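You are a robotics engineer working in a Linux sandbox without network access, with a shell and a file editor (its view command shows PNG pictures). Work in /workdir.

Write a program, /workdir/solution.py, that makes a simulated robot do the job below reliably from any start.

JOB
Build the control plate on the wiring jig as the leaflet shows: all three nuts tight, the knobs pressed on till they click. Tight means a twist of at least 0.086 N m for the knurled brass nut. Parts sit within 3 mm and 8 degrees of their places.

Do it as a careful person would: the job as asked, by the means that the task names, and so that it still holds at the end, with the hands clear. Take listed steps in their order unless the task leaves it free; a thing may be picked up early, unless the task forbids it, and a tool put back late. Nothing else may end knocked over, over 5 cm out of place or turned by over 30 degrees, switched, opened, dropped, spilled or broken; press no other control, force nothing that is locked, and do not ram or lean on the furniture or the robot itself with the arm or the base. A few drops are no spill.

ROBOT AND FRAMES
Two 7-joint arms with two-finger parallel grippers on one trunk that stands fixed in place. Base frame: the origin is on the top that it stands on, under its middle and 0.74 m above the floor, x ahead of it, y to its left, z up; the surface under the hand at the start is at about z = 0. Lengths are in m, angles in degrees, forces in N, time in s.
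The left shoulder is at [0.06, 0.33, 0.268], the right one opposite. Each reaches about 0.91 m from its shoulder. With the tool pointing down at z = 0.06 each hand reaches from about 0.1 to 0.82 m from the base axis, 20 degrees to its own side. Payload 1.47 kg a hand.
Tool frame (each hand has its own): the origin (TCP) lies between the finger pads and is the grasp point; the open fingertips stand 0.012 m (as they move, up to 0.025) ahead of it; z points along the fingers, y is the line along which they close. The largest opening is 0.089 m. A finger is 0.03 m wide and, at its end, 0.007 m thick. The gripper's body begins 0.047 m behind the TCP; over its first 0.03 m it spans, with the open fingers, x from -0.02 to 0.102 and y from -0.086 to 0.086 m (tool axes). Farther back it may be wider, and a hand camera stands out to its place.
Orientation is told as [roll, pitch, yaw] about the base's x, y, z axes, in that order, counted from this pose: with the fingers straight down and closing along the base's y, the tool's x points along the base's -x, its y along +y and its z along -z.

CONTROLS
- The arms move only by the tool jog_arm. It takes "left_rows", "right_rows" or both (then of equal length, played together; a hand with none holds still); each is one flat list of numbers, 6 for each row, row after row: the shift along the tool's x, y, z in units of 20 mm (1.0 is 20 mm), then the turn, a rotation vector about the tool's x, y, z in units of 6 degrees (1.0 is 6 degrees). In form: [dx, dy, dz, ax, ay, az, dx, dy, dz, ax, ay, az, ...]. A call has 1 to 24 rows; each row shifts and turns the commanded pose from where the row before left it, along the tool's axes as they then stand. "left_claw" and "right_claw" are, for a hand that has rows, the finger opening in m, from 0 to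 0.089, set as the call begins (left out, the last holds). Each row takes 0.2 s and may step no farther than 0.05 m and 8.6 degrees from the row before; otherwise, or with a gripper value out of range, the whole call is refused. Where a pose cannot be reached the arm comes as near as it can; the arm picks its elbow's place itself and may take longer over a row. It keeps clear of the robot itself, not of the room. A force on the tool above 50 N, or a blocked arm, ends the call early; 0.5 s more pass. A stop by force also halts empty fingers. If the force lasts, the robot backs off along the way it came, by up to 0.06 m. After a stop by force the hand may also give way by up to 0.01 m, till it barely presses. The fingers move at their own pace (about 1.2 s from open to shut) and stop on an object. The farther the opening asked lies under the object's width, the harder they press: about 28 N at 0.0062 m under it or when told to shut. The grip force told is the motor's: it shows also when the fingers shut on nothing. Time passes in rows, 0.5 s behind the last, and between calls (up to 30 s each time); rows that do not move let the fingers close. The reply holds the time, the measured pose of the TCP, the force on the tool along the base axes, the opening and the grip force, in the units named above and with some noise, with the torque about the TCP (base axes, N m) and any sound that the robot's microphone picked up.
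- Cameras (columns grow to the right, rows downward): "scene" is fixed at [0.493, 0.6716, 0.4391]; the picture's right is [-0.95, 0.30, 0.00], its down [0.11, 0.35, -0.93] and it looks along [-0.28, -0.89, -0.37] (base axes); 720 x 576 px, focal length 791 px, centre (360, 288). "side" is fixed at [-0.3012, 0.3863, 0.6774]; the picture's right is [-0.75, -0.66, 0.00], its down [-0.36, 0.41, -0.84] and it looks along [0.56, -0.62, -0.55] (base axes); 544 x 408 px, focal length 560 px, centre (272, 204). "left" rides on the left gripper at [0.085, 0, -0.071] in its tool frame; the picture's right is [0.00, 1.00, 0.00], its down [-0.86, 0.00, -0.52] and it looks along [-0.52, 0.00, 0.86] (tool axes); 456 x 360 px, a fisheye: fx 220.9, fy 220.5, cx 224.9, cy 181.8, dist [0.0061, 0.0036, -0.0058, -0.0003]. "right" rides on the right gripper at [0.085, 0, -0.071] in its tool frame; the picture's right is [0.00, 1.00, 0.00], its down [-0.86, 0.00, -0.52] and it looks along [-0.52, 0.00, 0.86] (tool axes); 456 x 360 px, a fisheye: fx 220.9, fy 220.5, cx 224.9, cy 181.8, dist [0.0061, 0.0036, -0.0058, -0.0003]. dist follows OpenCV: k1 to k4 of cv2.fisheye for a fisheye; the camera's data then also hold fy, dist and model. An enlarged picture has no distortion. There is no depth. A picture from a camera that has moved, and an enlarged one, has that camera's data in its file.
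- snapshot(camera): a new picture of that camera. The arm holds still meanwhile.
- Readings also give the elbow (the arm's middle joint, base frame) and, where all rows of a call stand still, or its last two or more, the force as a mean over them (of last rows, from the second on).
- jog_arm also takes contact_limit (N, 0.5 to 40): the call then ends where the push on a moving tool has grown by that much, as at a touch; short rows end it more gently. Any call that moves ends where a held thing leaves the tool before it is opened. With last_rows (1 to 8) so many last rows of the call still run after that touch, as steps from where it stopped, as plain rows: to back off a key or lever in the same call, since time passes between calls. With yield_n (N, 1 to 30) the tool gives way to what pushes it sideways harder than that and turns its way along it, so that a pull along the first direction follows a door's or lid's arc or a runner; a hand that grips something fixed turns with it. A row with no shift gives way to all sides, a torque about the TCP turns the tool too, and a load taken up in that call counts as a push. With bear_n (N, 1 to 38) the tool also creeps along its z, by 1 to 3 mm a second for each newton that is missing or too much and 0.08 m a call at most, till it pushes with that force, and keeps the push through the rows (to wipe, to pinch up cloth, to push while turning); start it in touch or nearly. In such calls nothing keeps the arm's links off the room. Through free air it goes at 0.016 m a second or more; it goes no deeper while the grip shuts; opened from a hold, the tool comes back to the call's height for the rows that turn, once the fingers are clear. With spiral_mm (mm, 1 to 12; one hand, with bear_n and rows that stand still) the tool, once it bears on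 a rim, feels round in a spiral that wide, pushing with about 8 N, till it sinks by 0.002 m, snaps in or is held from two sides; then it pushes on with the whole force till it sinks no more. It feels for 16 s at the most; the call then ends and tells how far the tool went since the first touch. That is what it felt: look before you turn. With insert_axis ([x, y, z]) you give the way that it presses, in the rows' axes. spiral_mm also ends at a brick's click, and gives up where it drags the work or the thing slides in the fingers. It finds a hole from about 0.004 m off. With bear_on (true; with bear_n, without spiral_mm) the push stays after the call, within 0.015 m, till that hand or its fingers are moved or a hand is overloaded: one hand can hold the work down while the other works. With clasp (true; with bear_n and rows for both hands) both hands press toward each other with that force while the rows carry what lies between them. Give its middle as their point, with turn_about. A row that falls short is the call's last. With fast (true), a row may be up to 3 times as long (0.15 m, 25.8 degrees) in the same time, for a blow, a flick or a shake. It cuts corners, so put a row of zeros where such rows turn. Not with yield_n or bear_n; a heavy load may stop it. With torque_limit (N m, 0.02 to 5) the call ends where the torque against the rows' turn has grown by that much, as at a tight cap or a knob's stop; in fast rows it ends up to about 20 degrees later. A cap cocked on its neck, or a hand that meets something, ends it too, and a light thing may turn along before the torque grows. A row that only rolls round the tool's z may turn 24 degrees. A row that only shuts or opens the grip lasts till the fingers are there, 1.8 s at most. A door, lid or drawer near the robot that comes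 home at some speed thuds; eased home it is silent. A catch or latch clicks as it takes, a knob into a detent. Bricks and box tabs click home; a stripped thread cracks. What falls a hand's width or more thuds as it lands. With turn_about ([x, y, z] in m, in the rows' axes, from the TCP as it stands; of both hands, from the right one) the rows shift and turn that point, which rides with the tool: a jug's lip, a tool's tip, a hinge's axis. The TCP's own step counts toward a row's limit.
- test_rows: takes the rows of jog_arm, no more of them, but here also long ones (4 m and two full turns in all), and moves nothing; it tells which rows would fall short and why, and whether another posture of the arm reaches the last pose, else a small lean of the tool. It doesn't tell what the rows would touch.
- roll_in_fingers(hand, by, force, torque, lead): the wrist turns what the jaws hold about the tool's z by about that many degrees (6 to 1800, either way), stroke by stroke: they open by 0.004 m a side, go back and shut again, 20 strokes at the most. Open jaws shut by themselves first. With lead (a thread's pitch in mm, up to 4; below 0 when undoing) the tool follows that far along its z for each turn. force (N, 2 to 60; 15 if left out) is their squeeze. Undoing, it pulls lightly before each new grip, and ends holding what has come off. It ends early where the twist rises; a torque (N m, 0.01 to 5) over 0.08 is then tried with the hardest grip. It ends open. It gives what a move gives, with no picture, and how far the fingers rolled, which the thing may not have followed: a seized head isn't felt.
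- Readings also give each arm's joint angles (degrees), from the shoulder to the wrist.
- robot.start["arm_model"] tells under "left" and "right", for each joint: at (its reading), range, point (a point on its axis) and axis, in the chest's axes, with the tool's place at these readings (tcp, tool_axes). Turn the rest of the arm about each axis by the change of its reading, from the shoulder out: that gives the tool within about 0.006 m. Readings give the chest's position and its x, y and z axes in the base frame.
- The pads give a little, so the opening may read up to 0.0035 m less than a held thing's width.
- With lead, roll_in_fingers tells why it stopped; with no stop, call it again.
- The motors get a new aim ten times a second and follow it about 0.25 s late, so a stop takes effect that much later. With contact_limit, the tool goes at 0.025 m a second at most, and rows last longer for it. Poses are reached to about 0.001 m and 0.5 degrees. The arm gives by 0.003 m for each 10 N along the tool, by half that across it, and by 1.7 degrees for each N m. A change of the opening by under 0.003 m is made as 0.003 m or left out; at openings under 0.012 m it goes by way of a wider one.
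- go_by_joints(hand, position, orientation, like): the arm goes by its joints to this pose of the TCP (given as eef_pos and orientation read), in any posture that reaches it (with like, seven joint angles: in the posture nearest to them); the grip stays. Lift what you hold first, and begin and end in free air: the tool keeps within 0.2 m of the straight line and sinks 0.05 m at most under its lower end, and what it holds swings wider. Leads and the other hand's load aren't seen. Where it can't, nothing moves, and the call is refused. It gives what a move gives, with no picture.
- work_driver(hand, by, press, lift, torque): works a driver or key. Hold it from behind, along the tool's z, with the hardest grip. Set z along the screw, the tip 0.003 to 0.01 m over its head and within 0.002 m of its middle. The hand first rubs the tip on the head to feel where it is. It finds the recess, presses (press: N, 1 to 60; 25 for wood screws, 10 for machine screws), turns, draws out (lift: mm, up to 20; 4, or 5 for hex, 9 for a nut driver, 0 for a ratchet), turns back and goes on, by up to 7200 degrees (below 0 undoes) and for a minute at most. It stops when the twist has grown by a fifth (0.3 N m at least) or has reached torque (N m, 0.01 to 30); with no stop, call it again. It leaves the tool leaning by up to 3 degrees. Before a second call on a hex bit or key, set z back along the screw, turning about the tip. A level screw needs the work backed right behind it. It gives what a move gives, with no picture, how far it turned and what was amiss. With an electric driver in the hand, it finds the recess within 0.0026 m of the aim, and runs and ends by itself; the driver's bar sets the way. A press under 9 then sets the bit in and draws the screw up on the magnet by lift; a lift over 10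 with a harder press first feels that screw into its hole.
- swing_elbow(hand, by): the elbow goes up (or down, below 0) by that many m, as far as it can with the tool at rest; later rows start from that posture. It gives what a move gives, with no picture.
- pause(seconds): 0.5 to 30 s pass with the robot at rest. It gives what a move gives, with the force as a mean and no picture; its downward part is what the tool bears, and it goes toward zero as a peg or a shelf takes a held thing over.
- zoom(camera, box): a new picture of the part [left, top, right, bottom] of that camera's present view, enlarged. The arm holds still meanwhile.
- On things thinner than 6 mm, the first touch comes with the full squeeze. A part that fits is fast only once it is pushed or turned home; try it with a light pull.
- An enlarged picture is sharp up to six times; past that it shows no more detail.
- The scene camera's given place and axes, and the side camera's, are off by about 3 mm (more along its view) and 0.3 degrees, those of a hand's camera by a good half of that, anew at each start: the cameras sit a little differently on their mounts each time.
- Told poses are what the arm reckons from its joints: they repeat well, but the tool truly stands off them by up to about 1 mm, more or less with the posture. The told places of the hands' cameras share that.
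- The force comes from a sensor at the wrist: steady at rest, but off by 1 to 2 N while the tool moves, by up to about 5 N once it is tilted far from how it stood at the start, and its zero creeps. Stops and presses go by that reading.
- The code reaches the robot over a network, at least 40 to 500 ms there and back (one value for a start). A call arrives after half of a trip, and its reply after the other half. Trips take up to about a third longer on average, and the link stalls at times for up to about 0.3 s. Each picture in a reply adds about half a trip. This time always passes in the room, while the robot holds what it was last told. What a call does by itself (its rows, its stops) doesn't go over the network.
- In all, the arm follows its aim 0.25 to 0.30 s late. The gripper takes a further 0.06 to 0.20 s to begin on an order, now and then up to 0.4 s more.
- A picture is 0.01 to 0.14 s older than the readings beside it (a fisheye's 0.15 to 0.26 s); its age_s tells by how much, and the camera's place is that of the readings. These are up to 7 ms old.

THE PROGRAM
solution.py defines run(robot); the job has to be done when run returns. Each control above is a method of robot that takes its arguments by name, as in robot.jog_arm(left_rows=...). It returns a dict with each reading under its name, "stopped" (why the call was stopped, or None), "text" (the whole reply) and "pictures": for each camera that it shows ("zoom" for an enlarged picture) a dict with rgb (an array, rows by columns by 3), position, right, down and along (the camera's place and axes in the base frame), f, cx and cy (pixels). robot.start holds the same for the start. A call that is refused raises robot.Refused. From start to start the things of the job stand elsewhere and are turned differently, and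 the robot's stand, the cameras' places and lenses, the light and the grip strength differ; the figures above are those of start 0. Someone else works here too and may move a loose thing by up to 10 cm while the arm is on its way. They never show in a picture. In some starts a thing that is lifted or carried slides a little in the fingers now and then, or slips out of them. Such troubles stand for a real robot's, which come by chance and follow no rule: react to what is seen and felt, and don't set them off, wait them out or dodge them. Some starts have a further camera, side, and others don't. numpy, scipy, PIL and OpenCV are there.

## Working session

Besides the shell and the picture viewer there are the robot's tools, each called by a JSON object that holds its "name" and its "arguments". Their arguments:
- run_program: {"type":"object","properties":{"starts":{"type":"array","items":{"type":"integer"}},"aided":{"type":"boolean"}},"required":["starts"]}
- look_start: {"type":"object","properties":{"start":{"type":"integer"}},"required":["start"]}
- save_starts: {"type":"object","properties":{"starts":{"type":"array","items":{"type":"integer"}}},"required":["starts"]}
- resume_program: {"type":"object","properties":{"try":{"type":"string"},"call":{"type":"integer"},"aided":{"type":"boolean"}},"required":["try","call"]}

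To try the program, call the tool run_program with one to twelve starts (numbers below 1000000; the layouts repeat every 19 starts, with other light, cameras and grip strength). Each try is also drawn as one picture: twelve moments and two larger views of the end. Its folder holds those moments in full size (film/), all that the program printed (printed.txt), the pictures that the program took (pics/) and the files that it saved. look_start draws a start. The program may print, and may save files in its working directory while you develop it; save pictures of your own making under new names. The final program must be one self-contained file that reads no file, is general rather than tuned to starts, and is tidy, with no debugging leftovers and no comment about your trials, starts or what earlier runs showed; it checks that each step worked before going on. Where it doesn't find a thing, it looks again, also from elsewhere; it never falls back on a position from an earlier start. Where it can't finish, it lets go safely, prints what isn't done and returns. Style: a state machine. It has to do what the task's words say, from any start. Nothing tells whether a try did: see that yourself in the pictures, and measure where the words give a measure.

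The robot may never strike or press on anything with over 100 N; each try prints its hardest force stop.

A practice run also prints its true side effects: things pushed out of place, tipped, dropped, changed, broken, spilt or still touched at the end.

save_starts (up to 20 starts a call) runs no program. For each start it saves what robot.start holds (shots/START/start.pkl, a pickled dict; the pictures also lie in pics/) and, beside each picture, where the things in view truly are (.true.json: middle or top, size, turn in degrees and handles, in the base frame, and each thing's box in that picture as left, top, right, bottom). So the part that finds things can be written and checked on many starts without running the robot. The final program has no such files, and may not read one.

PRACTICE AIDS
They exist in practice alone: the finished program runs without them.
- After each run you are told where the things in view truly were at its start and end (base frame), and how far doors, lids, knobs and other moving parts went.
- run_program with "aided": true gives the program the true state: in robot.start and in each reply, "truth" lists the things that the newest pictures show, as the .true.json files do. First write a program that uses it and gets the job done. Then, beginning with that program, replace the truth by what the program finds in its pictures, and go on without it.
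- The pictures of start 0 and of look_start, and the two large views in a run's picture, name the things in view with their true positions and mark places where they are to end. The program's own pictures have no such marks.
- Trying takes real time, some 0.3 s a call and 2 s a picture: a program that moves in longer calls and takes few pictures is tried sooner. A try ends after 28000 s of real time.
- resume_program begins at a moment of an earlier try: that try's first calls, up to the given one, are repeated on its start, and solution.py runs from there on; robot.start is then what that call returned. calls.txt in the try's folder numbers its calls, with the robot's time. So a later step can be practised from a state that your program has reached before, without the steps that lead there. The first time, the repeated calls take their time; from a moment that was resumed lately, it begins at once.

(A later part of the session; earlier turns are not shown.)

```bash
cd /workdir && cat src/50_bench.py | tail -n +151
```

```text
    def obstacles(self, but=None):
        fixed = [self.jig, WALL, BEYOND] + [self.rest] * (self.rest is not None) + STANDS + self.boards + self.leaflets
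        return fixed + self.pegs + self.built() + [thing.body for thing in self.loose if thing is not but]

    def floors(self, sighted, middle):
        """The heights on which a sighted part may stand, if its middle is this far above them."""
        floors = [0.0]
        for prop in self.props():
            top = JIG_TOP if prop is self.jig else prop.p[2] + prop.shape.hull[:, 2].max()
            point = sighted.sighted_at(top + middle)
            if prop.distance(at_height(point, top - 1)) < 2:
                floors += [top] + [NUT_ON_PEG] * (sighted.kind == "nut" and top == BOARD_TOP)
                if sighted.kind == "pot" and min(apart(point, self.pocket(slot, 0)) for slot in SLOTS) < 15:
                    floors += IN_POCKET
        return floors

    def hypotheses(self, sighted, picture, radius, leans):
        """For each lean and each floor, the pose of a sighted part that fits the picture best."""
        kind, step = sighted.kind, max(0.6, 1.6 / picture.pixels_per_mm(sighted.middle))
        near = self.props() + [body for body in self.built() if body.shape is not PLATE]
        near = [body for body in near if body.distance(sighted.middle) < 45]
        for lean in leans:
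            rotations = [turn("yz", (lean, yaw)) for yaw in (range(0, 360, 15) if lean % 180 else [0])]
            middle = Thing(kind, resting(kind, rotations[0], np.zeros(3), 0), 0).middle[2]
            for floor in self.floors(sighted, middle):
                centre = sighted.sighted_at(floor + middle)
                body, _ = picture.search([resting(kind, R, centre, floor) for R in rotations], radius, step, near)
                doubt = [2, 2, 0, 5, 5, 8] if lean % 180 else [2, 2, 0, 0, 0, 8 * (kind == "pot")]
                if kind == "pot":
                    body = replace(fit([picture], body, doubt, others=near) if lean else body, shape=POT)
                    body, _ = picture.search([body.turned(yaw) for yaw in range(0, 360, 8)], step, step, near)
                thing = Thing(kind, fit([picture], body, doubt, others=near), floor, eye=sighted.eye)
                gaps = [body.distance(thing.middle) for body in near if not (body is self.jig and floor in IN_POCKET)]
                if min(gaps, default=99) > max(2.5, KINDS[kind].middle - 2):
                    thing.score = picture.support(thing.body, near) - 0.08 * (lean == 180 or lean in PROPPED)
                    yield thing, min(0.03 * apart(thing.middle, centre), 0.2)

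    def recognise(self, sighted, picture, radius):
        """The pose of a sighted part that fits the picture best and keeps near its line of sight."""
        rated = [(replace(sighted, score=0.0), 1.0), *self.hypotheses(sighted, picture, radius, KINDS[sighted.kind].leans)]
        if max(thing.score for thing, _ in rated) < 0.7 and min(prop.distance(sighted.middle) for prop in self.props()) < 16:
            rated += self.hypotheses(sighted, picture, radius, PROPPED[:3] if sighted.kind == "nut" else PROPPED)
        return max(rated, key=lambda entry: entry[0].score - entry[1])[0]

    def recognise_plate(self, thing, picture):
        """The plate near where it was thought to be; off its rest it may lie at any height and aslant."""
        others, was = [other.body for other in self.loose if other is not thing], thing.body
        body, _ = picture.search([was.turned(yaw) for yaw in range(-4, 5)], 8, 1, others)
        body = fit([picture], body, [2, 2, 0.3, 0, 0, 2], others=others)
        if picture.support(body, others) > 0.7:
            return Thing("plate", body, thing.floor, picture.support(body, others))
        others += [self.jig] + self.built()
        guesses = [Body(PLATE, thing.sighted_at(z), turn("xyz", (pitch, roll, was.yaw)))
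                   for z, pitch, roll in product(range(0, 50, 4), range(-15, 16, 3), range(-60, 61, 15))]
        guesses = [guess for guess in guesses if guess.hull[:, 2].min() > -4]
        body = fit([picture], picture.search(guesses, 7, 1.5, others)[0], [3, 3, 5, 8, 8, 3], reach=3, others=others)
        on_jig = self.jig.distance(at_height(body.p, 0)) < 20 and body.hull[:, 2].min() > JIG_TOP - 4
        return Thing("plate", body, JIG_TOP * on_jig, picture.support(body, others))

    def look_again(self, thing, arm):
        """Corrects what is known of a loose part by a close picture; tells whether it is still there."""
        if thing.kind == "plate":
            picture = arm.look(thing.body.point(1.15 * corners(*KINDS["plate"].extent)))
            seen = self.recognise_plate(thing, picture)
        else:
            picture = arm.look_at(thing.middle, 14 + max(KINDS[thing.kind].extent[:2]))
            seen = self.recognise(thing, picture, 12)
        log(f"look {thing.kind} lean {seen.body.lean:.0f} to {bearing(seen.body.R[:, 2]):.0f} {seen.middle} moved {seen.middle - thing.middle} yaw {seen.body.yaw:.0f} floor {seen.floor:.0f} s{seen.score:.2f}") #D
        show(picture, "look", seen.body) #D
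        if 0.4 < seen.score < thing.score - 0.15 and thing.posture == "lying" and apart(seen.middle, thing.middle) < 3:
            return True         # seen from one end, a lying part shows its bearing less well than it did before
        if seen.score < 0.52:
            return False
        thing.body = top_as_before(seen, thing) if thing.kind == "nut" else seen.body
        thing.floor, thing.score = seen.floor, seen.score
        return True

    def find_stem(self, shape, slot, picture, others):
        """Where the threaded stem of a fitted pot stands."""
        stem, _ = picture.search([Body(shape, self.pocket(slot, POCKET_FLOOR))], 5, 0.5, others)
        stem = fit([picture], stem, [1, 1, 0.1, 0, 0, 0], reach=1, others=others)
        log(f"stem {stem.p - self.pocket(slot, POCKET_FLOOR)} s{picture.support(stem, others):.2f}") #D
        show(picture, "stem", stem, others=others) #D
        if picture.support(stem, others) < 0.55:
            raise Trouble("the pot's stem is not in sight")
        return stem

    def find_seated(self, kind, slot, picture):
        """The part of this kind that the picture shows at its place on the jig, or None."""
        place = self.place(kind, slot)
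        if kind == "nut":
            body, score = self.find_threaded_nut(slot, picture)
        else:
            others = {"pot": [self.jig], "plate": [body for body in self.built() if body.shape is not PLATE]}.get(kind, [])
            body, _ = picture.search([place.turned(yaw) for yaw in (range(-6, 7) if kind == "plate" else [0])], 5, 0.5, others)
            doubt = {"pot": [1, 1, 0.2, 2, 2, 4], "plate": [1, 1, 0.2, 1, 1, 2], "knob": [1, 1, 0.2, 0, 0, 0]}[kind]
            body = fit([picture], body, doubt, reach=1, others=others)
            score = picture.support(body, others)
            if kind == "pot":
                score = min(score, 0.15 + picture.support(replace(body, shape=SHAFT)))
        log(f"seated? {kind} {slot} off {body.p - place.p} lean {body.lean:.1f} yaw {wrap(body.yaw - place.yaw):.1f} s{score:.2f}") #D
        show(picture, "seat", body) #D
        return body if score > 0.58 and body.lean < 4 and apart(body.p, place.p) < 5 else None

    def find_threaded_nut(self, slot, picture):
        """A nut around this pocket's stem, and its support; the shaft's end tells how high it sits."""
        stem = Body(SHAFT, self.pocket(slot, POCKET_FLOOR))
        nuts = [Body(NUT, self.pocket(slot, z)) for z in KINDS["nut"].seats]
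        nut, _ = picture.search(nuts, 5, 0.5, [stem])
        nut = fit([picture], nut, [1, 1, 0, 0, 0, 0], reach=1, others=[replace(stem, p=at_height(nut.p, stem.p[2]))])
        top = nut.point([0, 0, NUT_HEIGHT])
        stems = [replace(stem, p=at_height(along_ray(picture.eye, top, z + NUT_HEIGHT), stem.p[2])) for z in np.arange(27, 39, 0.25)]
        scores = [picture.support(stem) for stem in stems]
        best = int(np.argmax(scores))
        nut = Body(NUT, at_height(stems[best].p, 27 + 0.25 * best))
        log(f"   shaft s{scores[best]:.2f}") #D
        return nut, min(picture.support(nut, [stems[best]]) + 0.1, scores[best] + 0.15)

    def take_in(self, survey):
        """Replaces what was known of the loose things by what the survey shows."""
        self.loose, self.boards, self.leaflets = [], survey.boards(), survey.leaflets()
        rest, score = survey.flat_shape(REST, REST_TOP, range(-90, 90, 3))
        log(f"rest {rest.p} {rest.yaw:.0f} s{score:.2f}") #D
        if score > 0.7:
            self.rest = rest
        if not self.fitted["plate"]:
            self.find_plate(survey)
        for kind in ("knob", "pot", "nut"):
            for strength, point, picture in survey.spots(kind)[:16]:
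                self.note(kind, point, picture, min(strength, 1.6) / 1.6)
        if self.due() == "nut":     # a nut that mirrors the light may be as pale as the table
            for _, point, picture in survey.oddities():
                self.note("nut", point, picture, 0.55, postures=("upright",))
        self.pegs = [peg for peg in self.pegs if any(board.distance(peg.p) == 0 for board in self.boards)]
        self.pegs += [Body(PEG, at_height(thing.body.p, 1)) for thing in self.loose
                      if thing.kind == "nut" and thing.floor in (BOARD_TOP, NUT_ON_PEG)]
        self.room = survey.room([thing.body for thing in self.loose if thing.score > 0.5])

    def note(self, kind, point, picture, credit, postures=("upright", "lying", "inverted")):
        """Adds the part at a spot of the survey, if it is likely enough; less so where one was looked for in vain."""
        if self.explains(picture, point):
            return
        spot = Thing(kind, Body(KINDS[kind].shape, point - KINDS[kind].middle * UP), 0.0, eye=picture.eye)
        thing = self.recognise(spot, picture, 7)
        thing.score *= credit
        if thing.score > 0.33 and thing.posture in postures:
            thing.score *= 0.6 ** sum(old.kind == kind and apart(old.middle, thing.middle) < 10 for old in self.sought)
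            self.loose.append(thing)

    def find_plate(self, survey):
        """From above, the plate's height hardly shows: it is taken to lie level, as low as other things let it."""
        found = [survey.flat_shape(PLATE, REST_TOP, range(-90, 90, 3))]
        if found[0][1] < 0.7:
            found += [survey.flat_shape(PLATE, 40, range(-90, 90, 3)), survey.flat_shape(PLATE, 11, range(-90, 90, 3), (-45, 45))]
        body, score = max(found, key=lambda entry: entry[1])
        log(f"plate {[(b.p, round(b.yaw), round(s, 2)) for b, s in found]}") #D
        if score > 0.45:
            self.rest = self.rest or Body(REST, at_height(body.p, REST_TOP), turn("z", body.yaw))
            for floor in (0.0, REST_TOP, JIG_TOP, PLATE_DOWN, POCKET_FLOOR + SHAFT_TOP):
                body = Body(PLATE, at_height(body.p, floor), turn("z", body.yaw))
                inner = body.point(PLATE.hull * [0.7, 0.95, 0] + 1.5 * UP)
                if all(other.distance(inner).min() > 0 for other in [self.jig, self.rest] + self.boards + self.built()):
                    break
            self.loose.append(Thing("plate", body, floor, score))

    def explains(self, picture, point):
        """Whether something known already lies where the picture shows this point."""
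        ray = np.array([along_ray(picture.eye, point, z) for z in range(2, 58, 4)])
        small = [thing.body for thing in self.loose if thing.kind != "plate"]
        small += [body for body in self.built() if body.shape is not PLATE]
        return (any(body.distance(ray).min() < 1 for body in small) or point[1] < -520
                or any(body.shape.hides(body.own(ray[2:3]), body.own(picture.eye))[0] for body in self.leaflets + STANDS))

    def room_at(self, points):
        """How far each of these places on the table is from anything else."""
        cells = np.clip(np.round(points[:, :2] - MAP_ORIGIN).astype(int), 0, np.array(MAP_SIZE) - 1)
        low = np.c_[points[:, :2], np.full(len(points), 3.0)]
        return np.min([self.room[tuple(cells.T)]] + [body.distance(low) for body in self.obstacles()], axis=0)

    def free_spots(self, radius):
        """Places on the bare table with this much room around them, the handiest first."""
        spots = np.array([[x, y, 0.0] for x in range(160, 460, 20) for y in range(-320, 200, 20)])
        room, reach = self.room_at(spots), np.hypot(*(spots - SHOULDER["left"])[:, :2].T)
        cost = abs(reach - 430) / 8 - np.minimum(room, radius + 45)
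        chosen = []
        for k in np.argsort(cost):
            if room[k] > radius and 260 < reach[k] < 640 and all(apart(spots[k], other) > 55 for other in chosen):
                chosen.append(spots[k])
        return chosen
```

```bash
cd /workdir && cat src/60_plan.py
```

```text
# ------------------------------------------------------------------ planning grasps and ways

TRAVEL_HEIGHT = 108.0           # of the TCP: what it carries then clears the finished plate
HOVER = 42.0                    # how far above a grasp the hand takes its last look
LANDING = 22.0                  # from how far above the table a part is put down by feel
STROKE = 288.0                  # how far the wrist turns a nut at a time
FLIP_FROM, FLIP_TO = 60.0, -20.0        # tilts that tip a held part over; it settles the rest by itself
PIN_OPENING = 10.0              # of fingers that press on a part to drag it
AROUND, SLANTS, SHIFTS = range(0, 360, 15), (12, -12, 22, -22, 34, 45), (0, 4, -4, 8, -8, 10, -10, 12, -12)
NO_GRASP = 100.0                # the cost of a part that cannot be taken


@lru_cache
def hand_points(opening):
    """Points on the outside of the fingers, the gripper, its camera and the wrist, in tool axes."""
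    tip, points = tip_ahead(opening), []
    for side, up in product((-1, 1), (0, 5, 10, 16, 23, 32, 42)):
        inner, link = opening / 2, np.interp(up, [0, 25, 45], [7, 13, 20])
        points += [[x, side * (inner + y), tip - up] for x in (-15, -10, -5, 0, 5, 10, 15) for y in (0, 7)]
        points += [[x, side * (inner + link), tip - up] for x in (-8, 0, 8)]
    points += product((-27, 0, 27), (-68, -34, 0, 34, 68), (-42,))
    points += product((-38, 0, 38), (-52, 0, 52), (-100, -150))
    points += product((-60,), (-20, 20), (-82, -128))
    points += product((66, 104), (-18, 18), (-56, -94))
    rings = [ring(radius, z, count=20)[:, :3] for radius, z in ((60, -170), (110, -200), (126, -247), (110, -295))]
    return np.concatenate([np.array(points, float)] + rings)


def clearance(poses, openings, obstacles, load=np.zeros((0, 3))):
    """For each pose, how far the hand and the points of its load stay from the obstacles."""
    openings = np.broadcast_to(np.ceil(openings), len(poses))
    points = np.array([pose.p + np.r_[hand_points(opening), load] @ pose.R.T for pose, opening in zip(poses, openings)])
    return np.min([body.distance(points).min(1) for body in obstacles], axis=0)


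@dataclass
class Grasp:
    pose: Pose
    width: float                # of the part between the jaws
    then_tilt: float            # the tilt at which the part is put down again, if it must be
    cost: float
    opening: float = PIN_OPENING
    slide: np.ndarray = None    # the way that the part is dragged, if it is not gripped


def grasp_at(thing, point, width, yaw, tilt, aside, overlap, then_tilt, cost):
    """The grasp that has a point of the part this far aside of the pads' middle and behind their tips."""
    tip = tip_ahead(width)
    pose = Pose.placing([aside, 0, tip - overlap], point, yaw, tilt)
    lowest_corner = pose.p[2] + tip * pose.R[2, 2] - 15 * abs(pose.R[2, 0])
    return Grasp(pose.shifted(max(0, thing.ground + 1.2 - lowest_corner) * UP), width, then_tilt, cost)


def plate_grasps(plate):
    """Grasps across the plate, unless it stands on its edge."""
    body = plate.body
    roll = abs(body.R[2, 0])
    return [grasp_at(plate, body.point([0, y, PLATE_THICK / 2]), KINDS["plate"].width * np.sqrt(1 - roll ** 2),
                     bearing(body.R[:, 1]) + side, 0, 0, 2.6 + 17 * roll, 0, abs(y) / 25)
            for side, y in product((0, 180), range(-48, 49, 4)) if roll < 0.7]


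def stem_grasps(pot):
    """Grasps by the thread: the fingertips come down to an upright pot's face, and keep beside a lying one's."""
    body, kind = pot.body, KINDS["pot"]
    if pot.posture == "upright":
        rise = 13 * np.sin(np.radians(body.lean))
        holds = [(yaw, 0, 0, kind.grip_z - POT_FACE - rise, 0, abs(wrap(yaw - body.yaw - 180)) / 120) for yaw in AROUND]
        holds += [(yaw, tilt, -10 * np.sign(tilt), 1.2 - rise, tilt, 10 + abs(tilt) / 10)
                  for yaw, tilt in product(AROUND, SLANTS)]
    else:
        top, aside = bearing(body.R[:, 2]), 11.5 - 8 * np.cos(np.radians(body.lean))
        holds = [(top + 180, 0, -aside, 4.9, FLIP_FROM, 0), (top, 0, aside, 4.9, 0, 10)] * (body.lean < 120)
    return [grasp_at(pot, body.point([0, 0, kind.grip_z]), kind.width, *hold) for hold in holds]


def bulk_grasps(thing):
    """Grasps across a whole part: level pads overlap its middle, tilted ones hold it near their lower corner.

    A nut or a knob that does not stand upright is best taken so that it can be tipped over.
    """
    top = bearing(thing.body.R[:, 2]) if thing.body.lean % 180 > 5 else 0
    ready = thing.body.lean < 10
    holds = [(top + yaw, 0, shift, 0, 10 * (not ready) + abs(shift) / 4) for yaw, shift in product(AROUND, SHIFTS)]
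    holds += [(top + yaw, tilt, 0, tilt, 12 - 2 * ready + abs(tilt) / 10) for yaw, tilt in product(AROUND, SLANTS)]
    if thing.kind != "pot" and thing.posture == "inverted":
        holds += [(top + yaw, FLIP_FROM, 0, FLIP_TO, 0) for yaw in AROUND]
    if thing.kind != "pot" and thing.posture == "lying":
        holds += [(top, FLIP_FROM, 0, FLIP_TO, 0), (top, 50, 0, FLIP_TO, 2.5), (top + 180, 0, -10, FLIP_FROM, 4)]
    overlap, corner = {"pot": (8.0, (8, 5.0)), "knob": (4.5, (8, 3.5)),
                       "nut": (1.8, (10, 3.0) if thing.posture == "lying" else (12.5, 2.0))}[thing.kind]
    grasps, hull = [], thing.body.hull - thing.middle
    for yaw, tilt, shift, then_tilt, cost in holds:
        across = hull @ level(yaw + 90)
        point = thing.middle + (across.min() + across.max()) / 2 * level(yaw + 90)
        on_pads = (-corner[0] * np.sign(tilt), corner[1]) if tilt else (shift, overlap)
        skew = max(0, np.ptp(across) - KINDS[thing.kind].width)
        grasps.append(grasp_at(thing, point, np.ptp(across), yaw, tilt, *on_pads, then_tilt, cost + skew / 2))
    return grasps


def usable(grasps, arm, bench):
    """Those of the grasps that the arm may reach and that have not failed before."""
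    return [grasp for grasp in grasps if arm.may_reach(grasp.pose) and not any(
        abs(wrap(grasp.pose.yaw - bad.yaw, 180)) < 25 and apart(grasp.pose.p, bad.p) < 6 for bad in bench.spoilt)]


def awkwardness(pose, arm):
    winding = arm.winding(pose)
    return max(0, abs(winding - 180) - 110) / 40 + abs(winding - arm.winding(arm.pose)) / 400


def grasps_for(thing, arm, bench, obstacles):
    """The grasps that keep the hand clear of the obstacles, the best first."""
    if thing.kind != "pot":
        grasps = plate_grasps(thing) if thing.kind == "plate" else bulk_grasps(thing)
    elif thing.body.lean < 10:
        grasps = [grasp for grasp in stem_grasps(thing)
                  if grasp.pose.tilt or 25 < winding_at_jig(bench, grasp.pose.yaw - thing.body.yaw) < 335]
    else:
        grasps = stem_grasps(thing) + bulk_grasps(thing)
    grasps, clear = usable(grasps, arm, bench), []
    for play, penalty in ((10, 0), (5, 2)) * bool(grasps):
        gaps = clearance([grasp.pose for grasp in grasps], [grasp.width + play for grasp in grasps], obstacles)
        clear += [replace(grasp, opening=grasp.width + play,
                          cost=grasp.cost + penalty + awkwardness(grasp.pose, arm) + 1.5 * max(0, 5 - gap))
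                  for grasp, gap in zip(grasps, gaps) if gap > 0.7]
    return sorted(clear, key=lambda grasp: grasp.cost)


def grasp_cost(thing, arm, bench, obstacles):
    return min((grasp.cost for grasp in grasps_for(thing, arm, bench, obstacles)), default=NO_GRASP)


def pins_on(thing):
    """Poses with the fingertips on top of a part; a lying one is best nested between them."""
    hull, top = thing.body.hull, bearing(thing.body.R[:, 2])
    for yaw in range(0, 360, 30):
        under = (hull - thing.middle) @ turn("z", top + yaw)
        under = hull[(abs(under[:, 0]) < 16) & (abs(abs(under[:, 1]) - 9) < 4.5)]
        pose = Pose(at_height(thing.middle, under[:, 2].max(initial=thing.middle[2]) + TIP), top + yaw)
        yield Grasp(pose, 0, 0, abs(wrap(yaw, 180)) / 30 * (thing.posture == "lying"))


def drags_for(thing, arm, bench):
    """Ways to slide a part to where it can be gripped, the shortest first; a short one may push the plate's rest along."""
    obstacles, pins = bench.obstacles(thing), usable(pins_on(thing), arm, bench)
    core = thing.middle + 0.9 * (thing.body.hull - thing.middle) + UP
    for length in (10, 18, 30, 50, 80, 120) * bool(pins):
        drags = []
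        for slide in (length * level(bench.jig.yaw + angle) for angle in np.arange(0, 360, 22.5)):
            track = np.linspace(0, 1, 2 + length // 10)[:, None] * slide
            inside = [(body.distance(core + track[:, None]) == 0).sum(1) for body in obstacles]
            hit = [body for body, counts in zip(obstacles, inside) if counts.max() > counts[0]]
            if any(body is not bench.rest or length > 20 for body in hit):
                continue
            then = Thing(thing.kind, comes_to_rest(thing.kind, thing.body.shifted(slide), thing.floor), thing.floor)
            cost = grasp_cost(then, arm, bench, [body.shifted(slide * (body is bench.rest) * len(hit)) for body in obstacles])
            for pin in pins * (cost < NO_GRASP):
                if clearance([pin.pose.shifted(shift) for shift in track], PIN_OPENING, obstacles).min() > 1.5:
                    drags.append(replace(pin, cost=pin.cost + cost + awkwardness(pin.pose, arm), slide=slide))
        yield from sorted(drags, key=lambda drag: drag.cost)


def winding_at_jig(bench, yaw_on_pot):
    """The left wrist's winding when a pot, held at this yaw from its lugs, is over the jig."""
    return (bench.jig.yaw + yaw_on_pot - bearing(bench.jig.p - SHOULDER["left"])) % 360


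def rolling_yaw(bench):
    """The yaw from which the left wrist has room for a whole stroke on a nut."""
    return bearing(bench.jig.p - SHOULDER["left"]) + 180 + STROKE / 2


def hub_pose(arm, height, winding):
    """A pose over the middle of the table, from which the arm gets anywhere."""
    heading = -55 if arm.name == "left" else 42
    return Pose(at_height(arm.shoulder + 400 * level(heading), height), heading + np.clip(winding, 20, 340))


def beside(arm):
    return Pose(at_height(arm.shoulder + [300, 0, 0], 420), 90)


def park(arm):
    """Folds the arm upward over its own shoulder, out of the other one's way."""
    arm.move(beside(arm))
    arm.call("swing_elbow", hand=arm.name, by=0.3)
    arm.move(Pose(at_height(arm.shoulder + [70, 0, 0], 560), 90))


def survey_poses(from_elsewhere):
    """The middles of the table's patches, each with a pose from which the left camera sees it."""
    shift = np.array([15, -45, -30]) * from_elsewhere
    strips = [(70, 205, 18), (270, 270, 12), (470, 345, 5)]       # the patch's x, the camera's x, the tilt
    for y in (190, -10, -210, -410):
        for x, eye_x, tilt in strips:
            eye = np.array([eye_x, np.clip(y, -110 if x > 400 else -150, 130), 400]) + shift
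            yield np.array([x, y, 0.0]), Pose.placing(CAMERA_PLACE, eye, 0, tilt)
        strips.reverse()


def routes(arm, here, goal, lowest):
    """Ways over everything, each from above the one pose to above the other; the plainest first."""
    for height, detour in product((lowest, TRAVEL_HEIGHT + 70), (None, "turned", "upright")):
        ends = [pose.at_height(max(pose.p[2], height)) for pose in (here, goal)]
        hubs = [hub_pose(arm, pose.p[2], arm.winding(pose)) for pose in ends if detour]
        if detour == "turned":      # to and from the hub, the hand stays turned as it is at the ends
            hubs = [replace(hub_pose(arm, hub.p[2], arm.winding(hub) + wrap(pose.yaw - hub.yaw)), tilt=min(pose.tilt, 25))
                    for hub, pose in zip(hubs, ends)]
        yield [ends[0], *hubs, ends[1]]


def find_way(arm, bench, goal, *then, lowest=TRAVEL_HEIGHT):
    """Poses that lead over everything to the goal, from where the arm can go on as given; or None."""
    here, obstacles = arm.pose, bench.obstacles()
    if abs(arm.winding(goal) - arm.winding(here)) < 20:
        if then and apart(here.p, goal.p) < 40:
            return [goal] if arm.reaches(goal, *then) else None
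        if apart(here.p, goal.p) < 15 and abs(here.tilt - goal.tilt) < 2:
            return [goal]
    for way in routes(arm, here, goal, lowest):
        steps = [step for step in arm.path(way, 40, 20) if step.p[2] >= min(way[0].p[2], way[-1].p[2])]
        margin = min(10.0, 0.9 * clearance([way[0], way[-1]], 30, obstacles).min())
        if clearance(steps, 30, obstacles).min() > margin and arm.reaches(*way, goal, *then):
            return way + [goal]
    return None


def hugging(arm, bench, way, held, margin):
    """The same way with the held part kept low, so that it has not far to fall if it slips."""
    if len(way) == 1:
        return way
    steps = [step for step in arm.path(way[:-1], 15) if step.p[2] > min(way[0].p[2], way[-2].p[2]) - 0.1]
    obstacles, sinks, clear = bench.obstacles() + [TABLE], np.zeros(len(steps)), np.ones(len(steps), bool)
    for sink in range(6, 100, 6):
        clear &= clearance([step.shifted(-sink * UP) for step in steps], arm.opening, obstacles, held.hull) > margin
        sinks[clear] = sink
        if not clear.any():
            break
    low = [step.shifted(-sink * UP) for step, sink in zip(steps, minimum_filter1d(sinks, 3))] + way[-1:]
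    return low if arm.reaches(*low[::len(low) // 8 + 1], low[-1]) else way


def choose_grasp(thing, arm, bench):
    """The best grasp, or else drag, that the arm can reach, and the way to just above it; or two Nones."""
    failed = []
    for grasp in chain(grasps_for(thing, arm, bench, bench.obstacles(thing)), drags_for(thing, arm, bench)):
        pose = grasp.pose
        if not any(pose.tilt == other.tilt and abs(wrap(pose.yaw - other.yaw)) < 40 for other in failed):
            then = [pose] if grasp.slide is None else [pose, pose.shifted(grasp.slide)]
            way = find_way(arm, bench, pose.shifted(HOVER * UP), *then)
            if way is not None:
                return grasp, way
            failed.append(pose)
    return None, None


def placings(thing, held, tilt, arm, bench):
    """Poses that put a held part on a free place, each with the part as it then comes to rest.

    A steeply tilted hand had better not point away from the shoulder, where the wrist may flip.
    """
    kind = KINDS[thing.kind]
    places = [(spot, range(0, 360, 30)) for spot in bench.free_spots(min(np.hypot(*kind.extent[:2]) + 12, 40))[:8]]
    if thing.kind == "plate":
        places.append((bench.rest.p, [bench.rest.yaw + 90, bench.rest.yaw + 270]))
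    elif thing.floor == 0 and apart(thing.middle, arm.p) < 40:
        places.insert(0, (at_height(thing.middle, 0), [arm.pose.yaw]))
    for spot, yaws in places:
        for yaw in sorted(yaws, key=lambda yaw: abs(abs(arm.winding(Pose(spot, yaw)) - 180) - 70 * (tilt > 30))):
            pose = Pose.placing(held.point([0, 0, kind.middle]), spot, yaw, tilt)
            body = Body(held.shape, pose.p + pose.R @ held.p, pose.R @ held.R)
            pose = pose.shifted((spot[2] - body.hull[:, 2].min()) * UP)
            free = spot[2] or min(bench.room_at(body.hull).min(), clearance([pose], arm.opening + 9, bench.obstacles())[0]) > 6
            if free and arm.may_reach(pose):
                yield pose, Thing(thing.kind, comes_to_rest(thing.kind, body, spot[2]), spot[2])


def choose_place(thing, held, tilt, arm, left, bench):
    """The way to just above a place where the left hand can take the held part well, and that place's height."""
    second_best = []
    for pose, then in placings(thing, held, tilt, arm, bench):
        cost = grasp_cost(then, left, bench, bench.obstacles())
        way = find_way(arm, bench, pose.shifted(LANDING * UP), pose) if cost < 2 else None
        if way is not None:
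            return way, then.floor
        if cost >= 2:
            second_best.append((cost, pose, then.floor))
    for _, pose, floor in sorted(second_best, key=lambda option: option[0]):
        way = find_way(arm, bench, pose.shifted(LANDING * UP), pose)
        if way is not None:
            return way, floor
    raise Trouble(f"there is no place to put the {thing.kind}")
```

```bash
cd /workdir && head -250 src/70_job.py
```

```text
# ------------------------------------------------------------------ the job

TIGHT = 0.13                    # N m; the job asks for 0.086 at least
PATIENCE = 30                   # how many troubles are put up with


class Job:
    """The state machine: each state is a method that returns the next one, or None at the end."""

    def __init__(self, robot):
        readings = dict(robot.start)
        self.robot = robot
        self.left, self.right = Arm(robot, "left", readings), Arm(robot, "right", readings)
        self.arm, self.bench = self.left, Bench()       # the other arm is parked
        self.thing = self.grasp = self.held = self.slot = self.last_survey = None
        self.tight, self.clicked = set(), set()
        self.surveys = self.troubles = 0
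        self.calibrated = self.straight = self.shaken = False

    def run(self, state=None):
        state = state or self.prepare
        while state is not None:
            try:
                log(f"--- {state.__name__} t={self.left.readings['clock']:.0f} {self.arm.read('joint angles').round().astype(int)[[2, 4, 5]]}") #D
                if state.__name__ in ("choose", "recover"): snap.save(globals(), self, state.__name__) #D
                state = state()
            except (Trouble, self.robot.Refused) as trouble:
                print(f"Trouble in {state.__name__}: {trouble}")
                log(f"TROUBLE in {state.__name__}: {trouble}") #D
                self.troubles += 1
                state = self.recover if self.troubles < PATIENCE else self.give_up if state != self.give_up else None
        print("Not done: " + "; ".join(self.missing()) if self.missing() else "The control plate is built.")

    def missing(self):
        fitted = self.bench.fitted
        counts = (("pots not in the jig", 3 - len(fitted["pot"])), ("plate not on the pots", 1 - len(fitted["plate"])),
                  ("nuts not tight", 3 - len(self.tight)), ("knobs not clicked", 3 - len(self.clicked)))
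        return [f"{count} {what}" for what, count in counts if count]

    # Helpers that the states share.

    def go(self, goal, opening=None, lowest=TRAVEL_HEIGHT):
        """Takes the working hand over everything to the goal."""
        way = find_way(self.arm, self.bench, goal, lowest=lowest)
        if way is None:
            raise Trouble(f"the {self.arm.name} hand has no way to {goal.p.round()}")
        if self.held is not None:
            way = hugging(self.arm, self.bench, way, self.held, 9)
            drop_test(self, way) #D
        self.arm.move(*way, opening=opening)

    def withdraw(self):
        """Takes the empty hand high over the table, from however tight a corner, and gives the arm its plain posture."""
        arm = self.arm
        hub = hub_pose(arm, 380, arm.winding(arm.pose))
        arm.strive(*find_way(arm, self.bench, hub) or [arm.pose.at_height(max(arm.p[2], 160)), hub])
        if arm.p[2] > 150:
            arm.take_plain_posture(hub_pose(arm, 380, 90))

    def change_arms(self):
        self.withdraw()
        park(self.arm)
        self.arm = self.right if self.arm is self.left else self.left
        self.arm.move(beside(self.arm), hub_pose(self.arm, 250, 180), opening=0)

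    def over_slot(self, height, yaw):
        self.go(Pose(at_height(self.bench.pocket(self.slot, 0), height), yaw), lowest=height)

    def check_hold(self):
        """Skewed jaws may turn a part square as they shut, so its width is known only within limits."""
        widths = (self.grasp.width, KINDS[self.thing.kind].width)
        if not (self.arm.squeezing and min(widths) - 4 < self.arm.opening < max(widths) + 3):
            raise Trouble(f"the fingers do not hold the {self.thing.kind}: they are {self.arm.opening:.1f} mm apart")

    def pick_up(self, height):
        """Shuts the fingers on the part, which draws it to their middle, and lifts it slowly."""
        arm, thing, grasp = self.arm, self.thing, self.grasp
        arm.grip(max(min(grasp.width, KINDS[thing.kind].width) - 10, 0))
        log(f"width {arm.opening:.1f}") #D
        self.check_hold()
        self.held = arm.in_hand(thing.body)
        self.held.p[1] = (thing.body.p - grasp.pose.p) @ grasp.pose.R[:, 1]
        arm.move(arm.pose.shifted(height * UP), step=3)

    def let_go(self):
        """Opens the fingers a little and lifts them off the part."""
        self.held = None
        self.arm.grip(self.arm.opening + 9)
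        self.arm.rise(20)

    def see_held(self, also):
        """Looks how the part sits in the fingers; the picture takes in these points as well.

        Returns the picture and the part, or None for a part that has slid too far to be fitted as it is.
        """
        arm, kind = self.arm, KINDS[self.thing.kind]
        picture = arm.look(np.r_[arm.in_room(self.held).point(corners(*kind.extent)), also])
        self.check_hold()
        expected = arm.in_room(self.held)
        body, score = find_in_hand(picture, expected, kind)
        log(f"held {arm.in_hand(body).p} moved {(body.p - expected.p) @ arm.R} lean {body.lean:.1f} yaw {body.yaw:.1f} s{score:.2f}") #D
        show(picture, "held", body) #D
        if score < 0.4:
            return picture, None
        self.held = arm.in_hand(body)
        leeway = 1 + 0.4 * min(self.thing.regrips, 3)
        slid = kind.shape is not PLATE and abs((body.p - expected.p) @ arm.R[:, 0]) > 1.8 * leeway
        unsure = kind.shape is POT and score < 0.62 / leeway
        return picture, None if slid or unsure or body.lean > min(3.5 * leeway, 5 if kind.shape is PLATE else 8) else body

    def lower(self, pose, start, end, seat, force, spiral):
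        """Lowers the held part along the pose's upright line, from one height of its bottom to another.

        Where it is held up above the height of its seat, it feels around for the hole.  Returns the height reached.
        """
        arm = self.arm
        arm.settle(pose.shifted((start - (pose.p + pose.R @ self.held.p)[2]) * UP))
        touched = arm.feel((end - start) * UP)
        log(f"  lowered to {arm.in_room(self.held).p[2]:.1f} touch {touched} off {(arm.p - pose.p)[:2]}") #D
        if touched and arm.in_room(self.held).p[2] > seat:
            arm.bear(force, spiral_mm=spiral)
            log(f"  spiral to {arm.in_room(self.held).p[2]:.1f} off {(arm.p - pose.p)[:2]} {arm.readings['stopped']}") #D
        return arm.in_room(self.held).p[2]

    def centre(self, kind, slot):
        """Shuts the fingers on a fitted pot or the plate right at its place, which slides it there."""
        arm, width = self.arm, KINDS[kind].width
        tips = PLATE_DOWN + (1.5 if kind == "pot" else -1.5)
        pose = Pose(at_height(self.bench.jig.point([0.2, PITCH * slot, 0]), tips + tip_ahead(width)), self.bench.jig.yaw - 90)
        self.go(pose.at_height(TRAVEL_HEIGHT))
        arm.move(pose.shifted(26 * UP), opening=width + 16)
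        arm.feel(-18 * UP)
        arm.settle(pose.shifted(8 * UP))
        if not arm.feel(-8 * UP):
            arm.grip(width - 3)
            arm.settle(pose)
            arm.grip(width + 9)
        arm.rise(25)

    def seated(self, kind, slot):
        """Looks from above whether a part of this kind sits at its place, and notes that down."""
        arm, bench = self.arm, self.bench
        yaw = bench.jig.yaw - 90 if kind == "plate" else arm.pose.yaw
        self.go(Pose(at_height(bench.pocket(slot, 0), TRAVEL_HEIGHT), yaw))
        if arm.opening < KINDS[kind].width + 7:
            arm.grip(KINDS[kind].width + 10)
        picture = arm.look(bench.place(kind, slot).point(1.15 * corners(*KINDS[kind].extent)))
        body = bench.find_seated(kind, slot, picture)
        if body is not None:
            bench.fitted[kind][slot] = body
        elif kind != "plate" or not bench.fitted["nut"]:
            bench.fitted[kind].pop(slot, None)
        return body is not None

    def true_up(self, kind, slot):
        """Sees to it that a pot, or the plate with its pots, has not crept toward the pockets' slots."""
        bench = self.bench
        for attempt in range(4):
            if not self.seated(kind, slot):
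                raise Trouble(f"the {kind} is not at its place")
            body, place = bench.fitted[kind][slot], bench.place(kind, slot)
            ends = (-PITCH, PITCH) if kind == "plate" else (0,)
            if attempt == 3 or max(apart(body.point([0, y, 0]), place.point([0, y, 0])) for y in ends) < 1.1 + 0.3 * attempt:
                return
            self.centre(kind, slot)

    # The states.

    def prepare(self):
        park(self.right)
        return self.survey

    def survey(self):
        """Photographs the table patch by patch; every other time, from other places."""
        if self.arm is not self.left:
            self.change_arms()
        if self.surveys == PATIENCE:
            return self.give_up
        if self.bench.jig is not None:
            self.withdraw()
        arm, tiles = self.arm, []
        self.surveys += 1
        for middle, pose in survey_poses(self.surveys % 2 == 0):
            arm.move(pose, opening=0)
            tiles.append((middle, arm.look(middle + corners(TILE, TILE, 0, 20))))
        self.last_survey = Survey(tiles)
        return self.take_stock if self.calibrated else self.calibrate

    def calibrate(self):
        """Finds the jig and, by looking at it from all sides, how the left camera sits on its mount."""
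        arm, pictures = self.arm, []
        jig, score = self.last_survey.flat_shape(JIG, JIG_TOP, range(160, 201, 2))
        if score < 0.55:
            raise Trouble("the jig is not in sight")
        self.bench.jig = jig
        heading = bearing(jig.p - arm.shoulder)
        for winding, height in ((55, 200), (55, 85), (145, 85), (235, 85), (325, 85), (145, 200)):
            arm.move(Pose(at_height(jig.p, height), heading + winding), opening=89)
            pictures.append(arm.look(jig.point(corners(30, 70 if height < 100 else 105, 0, 0))))
        jig = fit(pictures, jig, [3, 3, 0.5, 0.1, 0.1, 2], reach=5, mount_doubt=np.array([2, 2, 2, 0.2, 0.2, 0.2]))
        log(f"jig {jig.p} {jig.yaw:.1f} s{score:.2f}", [round(picture.support(jig), 2) for picture in pictures], arm.mount[:3], np.degrees(arm.mount[3:])) #D
        if np.median([picture.support(jig) for picture in pictures]) < 0.45:
            arm.mount = np.zeros(6)
            raise Trouble("the pictures of the jig do not agree")
        self.bench.jig, self.calibrated = jig, True
        return self.take_stock

    def take_stock(self):
        self.bench.take_in(self.last_survey)
        self.shaken = False
        log_bench(self.bench) #D
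        if self.surveys > 1: truth(self, self.bench.due() or "none") #D
        return self.choose

    def choose(self):
        """Takes up the next step in the leaflet's order."""
        bench = self.bench
        kind = bench.due()
        unfinished = [(self.tighten, slot) for slot in bench.fitted["nut"] if slot not in self.tight]
        unfinished += [(self.press, slot) for slot in bench.fitted["knob"] if slot not in self.clicked]
        if self.arm is not self.left:
            self.change_arms()
        if self.arm.contorted:
            self.withdraw()
        if unfinished:
            state, self.slot = unfinished[0]
            return state
        if kind in ("knob", None) and not self.straight:
            return self.straighten
        if kind is None:
            return self.retire
        self.slot = next(slot for slot in SLOTS if slot not in bench.fitted[kind])
        parts = bench.candidates(kind)
        if not parts:
            raise Trouble(f"no {kind} is in sight")
        self.thing = min(parts, key=lambda part: apart(part.middle, bench.jig.p) / 40
                         + grasp_cost(part, self.left, bench, bench.obstacles(part)))
        return self.approach

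    def approach(self):
        """Brings a hand over the part, and looks again till the planned grasp holds good."""
        bench = self.bench
        for attempt in range(4):
            self.grasp, way = choose_grasp(self.thing, self.arm, bench)
            if way is None and self.arm is self.left and self.thing.kind != "plate":
                self.change_arms()
                self.grasp, way = choose_grasp(self.thing, self.arm, bench)
            if way is None:
```

```bash
cd /workdir && tail -n +251 src/70_job.py
```

```text
                bench.spoilt.clear()
                raise Trouble(f"there is no way to take the {self.thing.kind} at {self.thing.middle.round()}")
            log(f"grasp {self.arm.name} {self.thing.kind} {self.grasp.pose.p} yaw {self.grasp.pose.yaw:.0f} tilt {self.grasp.pose.tilt} open {self.grasp.opening} cost {self.grasp.cost:.1f} slide {self.grasp.slide}") #D
            turned = Rotation.from_matrix(self.arm.R.T @ way[-1].R).magnitude()
            if attempt and np.linalg.norm(self.arm.p - way[-1].p) < 15 and turned < 0.3:
                break
            self.arm.move(*way, opening=self.grasp.opening)
            truth(self, self.thing.kind, self.thing.middle) #D
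            if not bench.look_again(self.thing, self.arm):
                bench.sought.append(self.thing)
                raise Trouble(f"the {self.thing.kind} is not at {self.thing.middle.round()}")
        return self.take if self.grasp.slide is None else self.drag

    def take(self):
        """Feels down to the grasp, shuts the fingers and lifts the part.

        The fingertips come to rest on a pot's face, and on the ground where they must get as low as they can.
        """
        arm, thing, pose = self.arm, self.thing, self.grasp.pose
        straight = pose.tilt == 0 and thing.body.lean < 10
        lands = straight and thing.kind == "pot" or thing.kind == "plate" and thing.floor != REST_TOP
        lands |= thing.kind == "nut" and thing.posture != "lying" and pose.tilt != 0
        self.bench.spoilt.append(pose)
        arm.move(pose.shifted(HOVER * UP), opening=self.grasp.opening)
        arm.feel(-(HOVER - 6) * UP, step=4)
        if arm.p[2] < pose.p[2] + 8:
            arm.settle(pose.shifted(6 * UP), within=0.5)
            arm.feel(-(6 + 3 * lands) * UP)
        log(f"at grasp off {arm.p - pose.p}") #D
        if arm.p[2] > pose.p[2] + (2.2 if thing.body.lean < 10 else 4.0):
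            raise Trouble(f"the fingers met something {arm.p[2] - pose.p[2]:.0f} mm above the grasp")
        self.bench.loose.remove(thing)
        self.pick_up(12)
        self.bench.spoilt.clear()
        ready = arm is self.left and straight and thing.kind == self.bench.due()
        return getattr(self, f"fit_{thing.kind}") if ready else self.set_down

    def drag(self):
        """Slides a part that the fingers cannot get around, by pressing on it with their tips."""
        arm, pose = self.arm, self.grasp.pose
        self.bench.spoilt.append(pose)
        arm.move(pose.shifted(HOVER * UP), opening=PIN_OPENING)
        if not arm.feel(-(HOVER + 4) * UP):
            raise Trouble(f"the fingertips missed the {self.thing.kind}")
        log(f"pinned off {arm.p - pose.p}") #D
        arm.jog(arm.shifts(-2 * UP, 1) + [STILL])
        log(f"pressing {arm.read('force')}") #D
        arm.feel(self.grasp.slide, limit=15, step=5)
        log(f"dragged {arm.p - pose.p} {arm.read('force')}") #D
        return self.recover

    def set_down(self):
        """Puts the held part on a free place, from where the left hand can take it well."""
        arm, thing = self.arm, self.thing
        way, floor = choose_place(thing, self.held, self.grasp.then_tilt, arm, self.left, self.bench)
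        arm.move(*hugging(arm, self.bench, way, self.held, 16))
        touched = arm.feel(-(LANDING + 3) * UP, limit=2.5)
        thing.body, thing.floor = comes_to_rest(thing.kind, arm.in_room(self.held), floor), floor
        log(f"set down at {arm.in_room(self.held).p} lean {arm.in_room(self.held).lean:.0f} touch {touched}") #D
        thing.regrips, thing.score, thing.eye = thing.regrips + 1, 0.5, None
        self.bench.loose.append(thing)
        self.let_go()
        self.thing = None
        return self.recover if self.shaken or thing.regrips > 5 else self.choose

    def fit_pot(self):
        arm, bench = self.arm, self.bench
        pocket = bench.pocket(self.slot, JIG_TOP)
        self.over_slot(94, arm.pose.yaw + bench.jig.yaw - arm.in_room(self.held).yaw)
        picture, pot = self.see_held(pocket + corners(24, 24, 0, 0))
        if pot is None:
            return self.set_down
        jig = fit([picture], bench.jig, [1, 1, 0, 0, 0, 0.2], others=[pot] + bench.built())
        pose = Pose.placing(self.held.p, pocket + jig.p - bench.jig.p, arm.pose.yaw + wrap(jig.yaw - pot.yaw))
        if self.lower(pose, JIG_TOP + 3, POCKET_FLOOR - 4, seat=POCKET_FLOOR + 2.5, force=8, spiral=3) > POCKET_FLOOR + 3:
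            raise Trouble("the pot does not go into its pocket")
        self.let_go()
        self.true_up("pot", self.slot)
        return self.choose

    def fit_plate(self):
        arm, bench = self.arm, self.bench
        self.over_slot(84, bench.jig.yaw - 90)
        _, plate = self.see_held(bench.jig.point(corners(20, 60, 0, 0)))
        if plate is None:
            return self.set_down
        stems = np.array([bench.fitted["pot"][slot].point([0, 0, BUSHING_TOP]) for slot in (-1, 0, 1)])
        yaw = arm.pose.yaw + wrap(bearing(stems[2] - stems[0]) - 90 - plate.yaw, 180)
        pose = Pose.placing(self.held.p, stems.mean(0), yaw)
        if (self.lower(pose, 52, 40, seat=43, force=4, spiral=3) > 43
                or self.lower(pose, 40, PLATE_DOWN - 4, seat=PLATE_DOWN + 2.5, force=4, spiral=2) > PLATE_DOWN + 3):
            raise Trouble("the plate does not go down over the pots")
        self.let_go()
        self.true_up("plate", 0)
        return self.choose

    def fit_nut(self):
        """Once the nut is over the shaft it may catch on the thread, so it is never lifted from there."""
        arm, bench = self.arm, self.bench
        self.over_slot(86, bench.jig.yaw - 90)
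        picture, nut = self.see_held(bench.pocket(self.slot, 0) + corners(12, 12, 28, 48))
        if nut is None:
            return self.set_down
        stem = bench.find_stem(STEM, self.slot, picture, [nut])
        pose = Pose.placing(self.held.p, stem.p, arm.pose.yaw)
        arm.settle(pose.shifted((51 - stem.p[2]) * UP))
        if arm.feel(-10 * UP):
            raise Trouble("the nut does not pass over the shaft")
        bench.fitted["nut"][self.slot] = Body(NUT, at_height(stem.p, NUT_LANDED))
        self.lower(pose, 41, NUT_LANDED - 4, seat=NUT_LANDED + 1.2, force=4, spiral=2)
        self.let_go()
        return self.choose

    def tighten(self):
        """Turns a nut down its thread, stroke by stroke, till the twist has risen twice over."""
        arm, bench, width, stops = self.arm, self.bench, KINDS["nut"].width, 0
        pose = Pose(bench.pocket(self.slot, NUT_DOWN + 2 + TIP), rolling_yaw(bench))
        self.over_slot(TRAVEL_HEIGHT, pose.yaw)
        if not self.seated("nut", self.slot):
            raise Trouble("the nut is not on its stem")
        arm.move(pose.shifted(18 * UP), opening=width + 11)
        if arm.feel(-15 * UP):
            raise Trouble("the fingers do not pass around the nut")
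        arm.settle(pose)
        for _ in range(17):
            arm.grip(width - 10)
            log(f"   grip {arm.opening:.1f} F {arm.read('force')} T {1000 * arm.read('ft_torque')} off {arm.p - pose.p}") #D
            if abs(arm.opening - width) > 3:
                raise Trouble("the fingers do not hold the nut")
            stroke, step = (48, 3) if stops else (STROKE, 24)
            stops = stops + 1 if arm.twist(stroke, step, torque_limit=TIGHT) else 0
            arm.grip(width + 11)
            if stops == 2:
                break
            arm.twist(arm.pose.yaw - pose.yaw, 24)
            if np.linalg.norm(arm.p - pose.p) > 1.2:
                arm.settle(pose)
        arm.rise(20)
        if not (self.seated("nut", self.slot) and bench.fitted["nut"][self.slot].p[2] < NUT_DOWN + 2.2):
            raise Trouble("the nut did not go down its thread")
        if stops < 2:
            return self.take_off
        self.tight.add(self.slot)
        return self.choose

    def take_off(self):
        """A nut that spins freely at the bottom of its stem is upside down: it has to come off and be turned over."""
        arm = self.arm
        self.thing = Thing("nut", upside_down(self.bench.fitted["nut"].pop(self.slot)), NUT_DOWN)
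        self.grasp = Grasp(Pose(self.bench.pocket(self.slot, NUT_DOWN + 1.5 + TIP), arm.pose.yaw), KINDS["nut"].width, 0, 0)
        arm.settle(self.grasp.pose.shifted(12 * UP))
        arm.feel(-12 * UP)
        self.pick_up(30)
        return self.set_down

    def straighten(self):
        self.straight = True
        self.true_up("plate", 0)
        return self.choose

    def fit_knob(self):
        arm, bench = self.arm, self.bench
        self.over_slot(96, bench.jig.yaw - 90)
        picture, knob = self.see_held(bench.pocket(self.slot, 0) + corners(12, 12, 28, 48))
        if knob is None:
            return self.set_down
        stem = bench.find_stem(STEM_WITH_NUT, self.slot, picture, [knob])
        arm.heard.clear()
        if self.lower(Pose.placing(self.held.p, stem.p, arm.pose.yaw), 51, KNOB_DOWN - 3, seat=42, force=5, spiral=2.5) > 43.5:
            raise Trouble("the knob does not go onto the shaft")
        self.let_go()
        if not self.seated("knob", self.slot):
            raise Trouble("the knob is not on the shaft")
        return self.choose

    def press(self):
        """Presses the knob with the shut fingertips, harder and harder, till it clicks."""
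        arm, knob = self.arm, self.bench.fitted["knob"][self.slot]
        pose = Pose(at_height(knob.p, KNOB_LANDED + KNOB_HEIGHT + tip_ahead(0)), self.bench.jig.yaw - 90)

        def snapped():
            return any("snap" in sound for sound in arm.heard)

        self.go(pose.shifted(20 * UP), opening=0)
        arm.settle(pose.shifted(6 * UP), within=0.6)
        if not arm.feel(-11 * UP):
            self.bench.fitted["knob"].pop(self.slot)
            raise Trouble("the fingertips missed the knob")
        was_down = arm.p[2] < pose.p[2] - 0.8 * (KNOB_LANDED - KNOB_DOWN)
        log(f"knob top {arm.p[2] - tip_ahead(0):.1f} {arm.heard}") #D
        arm.push([*range(8, 40, 4), 40, 40, 40], snapped)
        arm.rise(22)
        if not (self.seated("knob", self.slot) and (snapped() or was_down)):
            raise Trouble("the knob did not click")
        arm.heard.clear()
        self.clicked.add(self.slot)
        self.straight = len(self.clicked) < 3
        return self.choose

    def retire(self):
        self.go(hub_pose(self.arm, 250, 120))

    def recover(self):
        """Gets the hand free, sees whether the part has reached its place anyhow, and looks at the table anew."""
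        arm = self.arm
        arm.resync()
        self.shaken = True
        if self.thing is not None and self.thing.kind == "nut" and self.slot in self.bench.fitted["nut"]:
            self.held = None
        if self.held is not None and arm.squeezing:
            arm.rise(max(0, 85 - arm.p[2]))
            return self.set_down
        self.held = None
        if arm.squeezing:
            arm.grip(arm.opening + 8)
        arm.rise(max(0, TRAVEL_HEIGHT - arm.p[2]))
        if self.calibrated:
            if arm is not self.left:
                self.change_arms()
            elif arm.contorted or find_way(arm, self.bench, Pose(self.bench.pocket(0, TRAVEL_HEIGHT), arm.pose.yaw)) is None:
                self.withdraw()
            for kind, slot in self.bench.doubtful():
                self.seated(kind, slot)
        return self.survey

    def give_up(self):
        """Lays down what the hand holds, right where it is, and lifts the hand clear."""
        arm = self.arm
        arm.resync()
        if arm.squeezing:
            if self.held is not None:
                arm.feel(-arm.p[2] * UP)
            arm.grip(arm.opening + 9)
        arm.rise(100)


def run(robot):
    Job(robot).run()
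```

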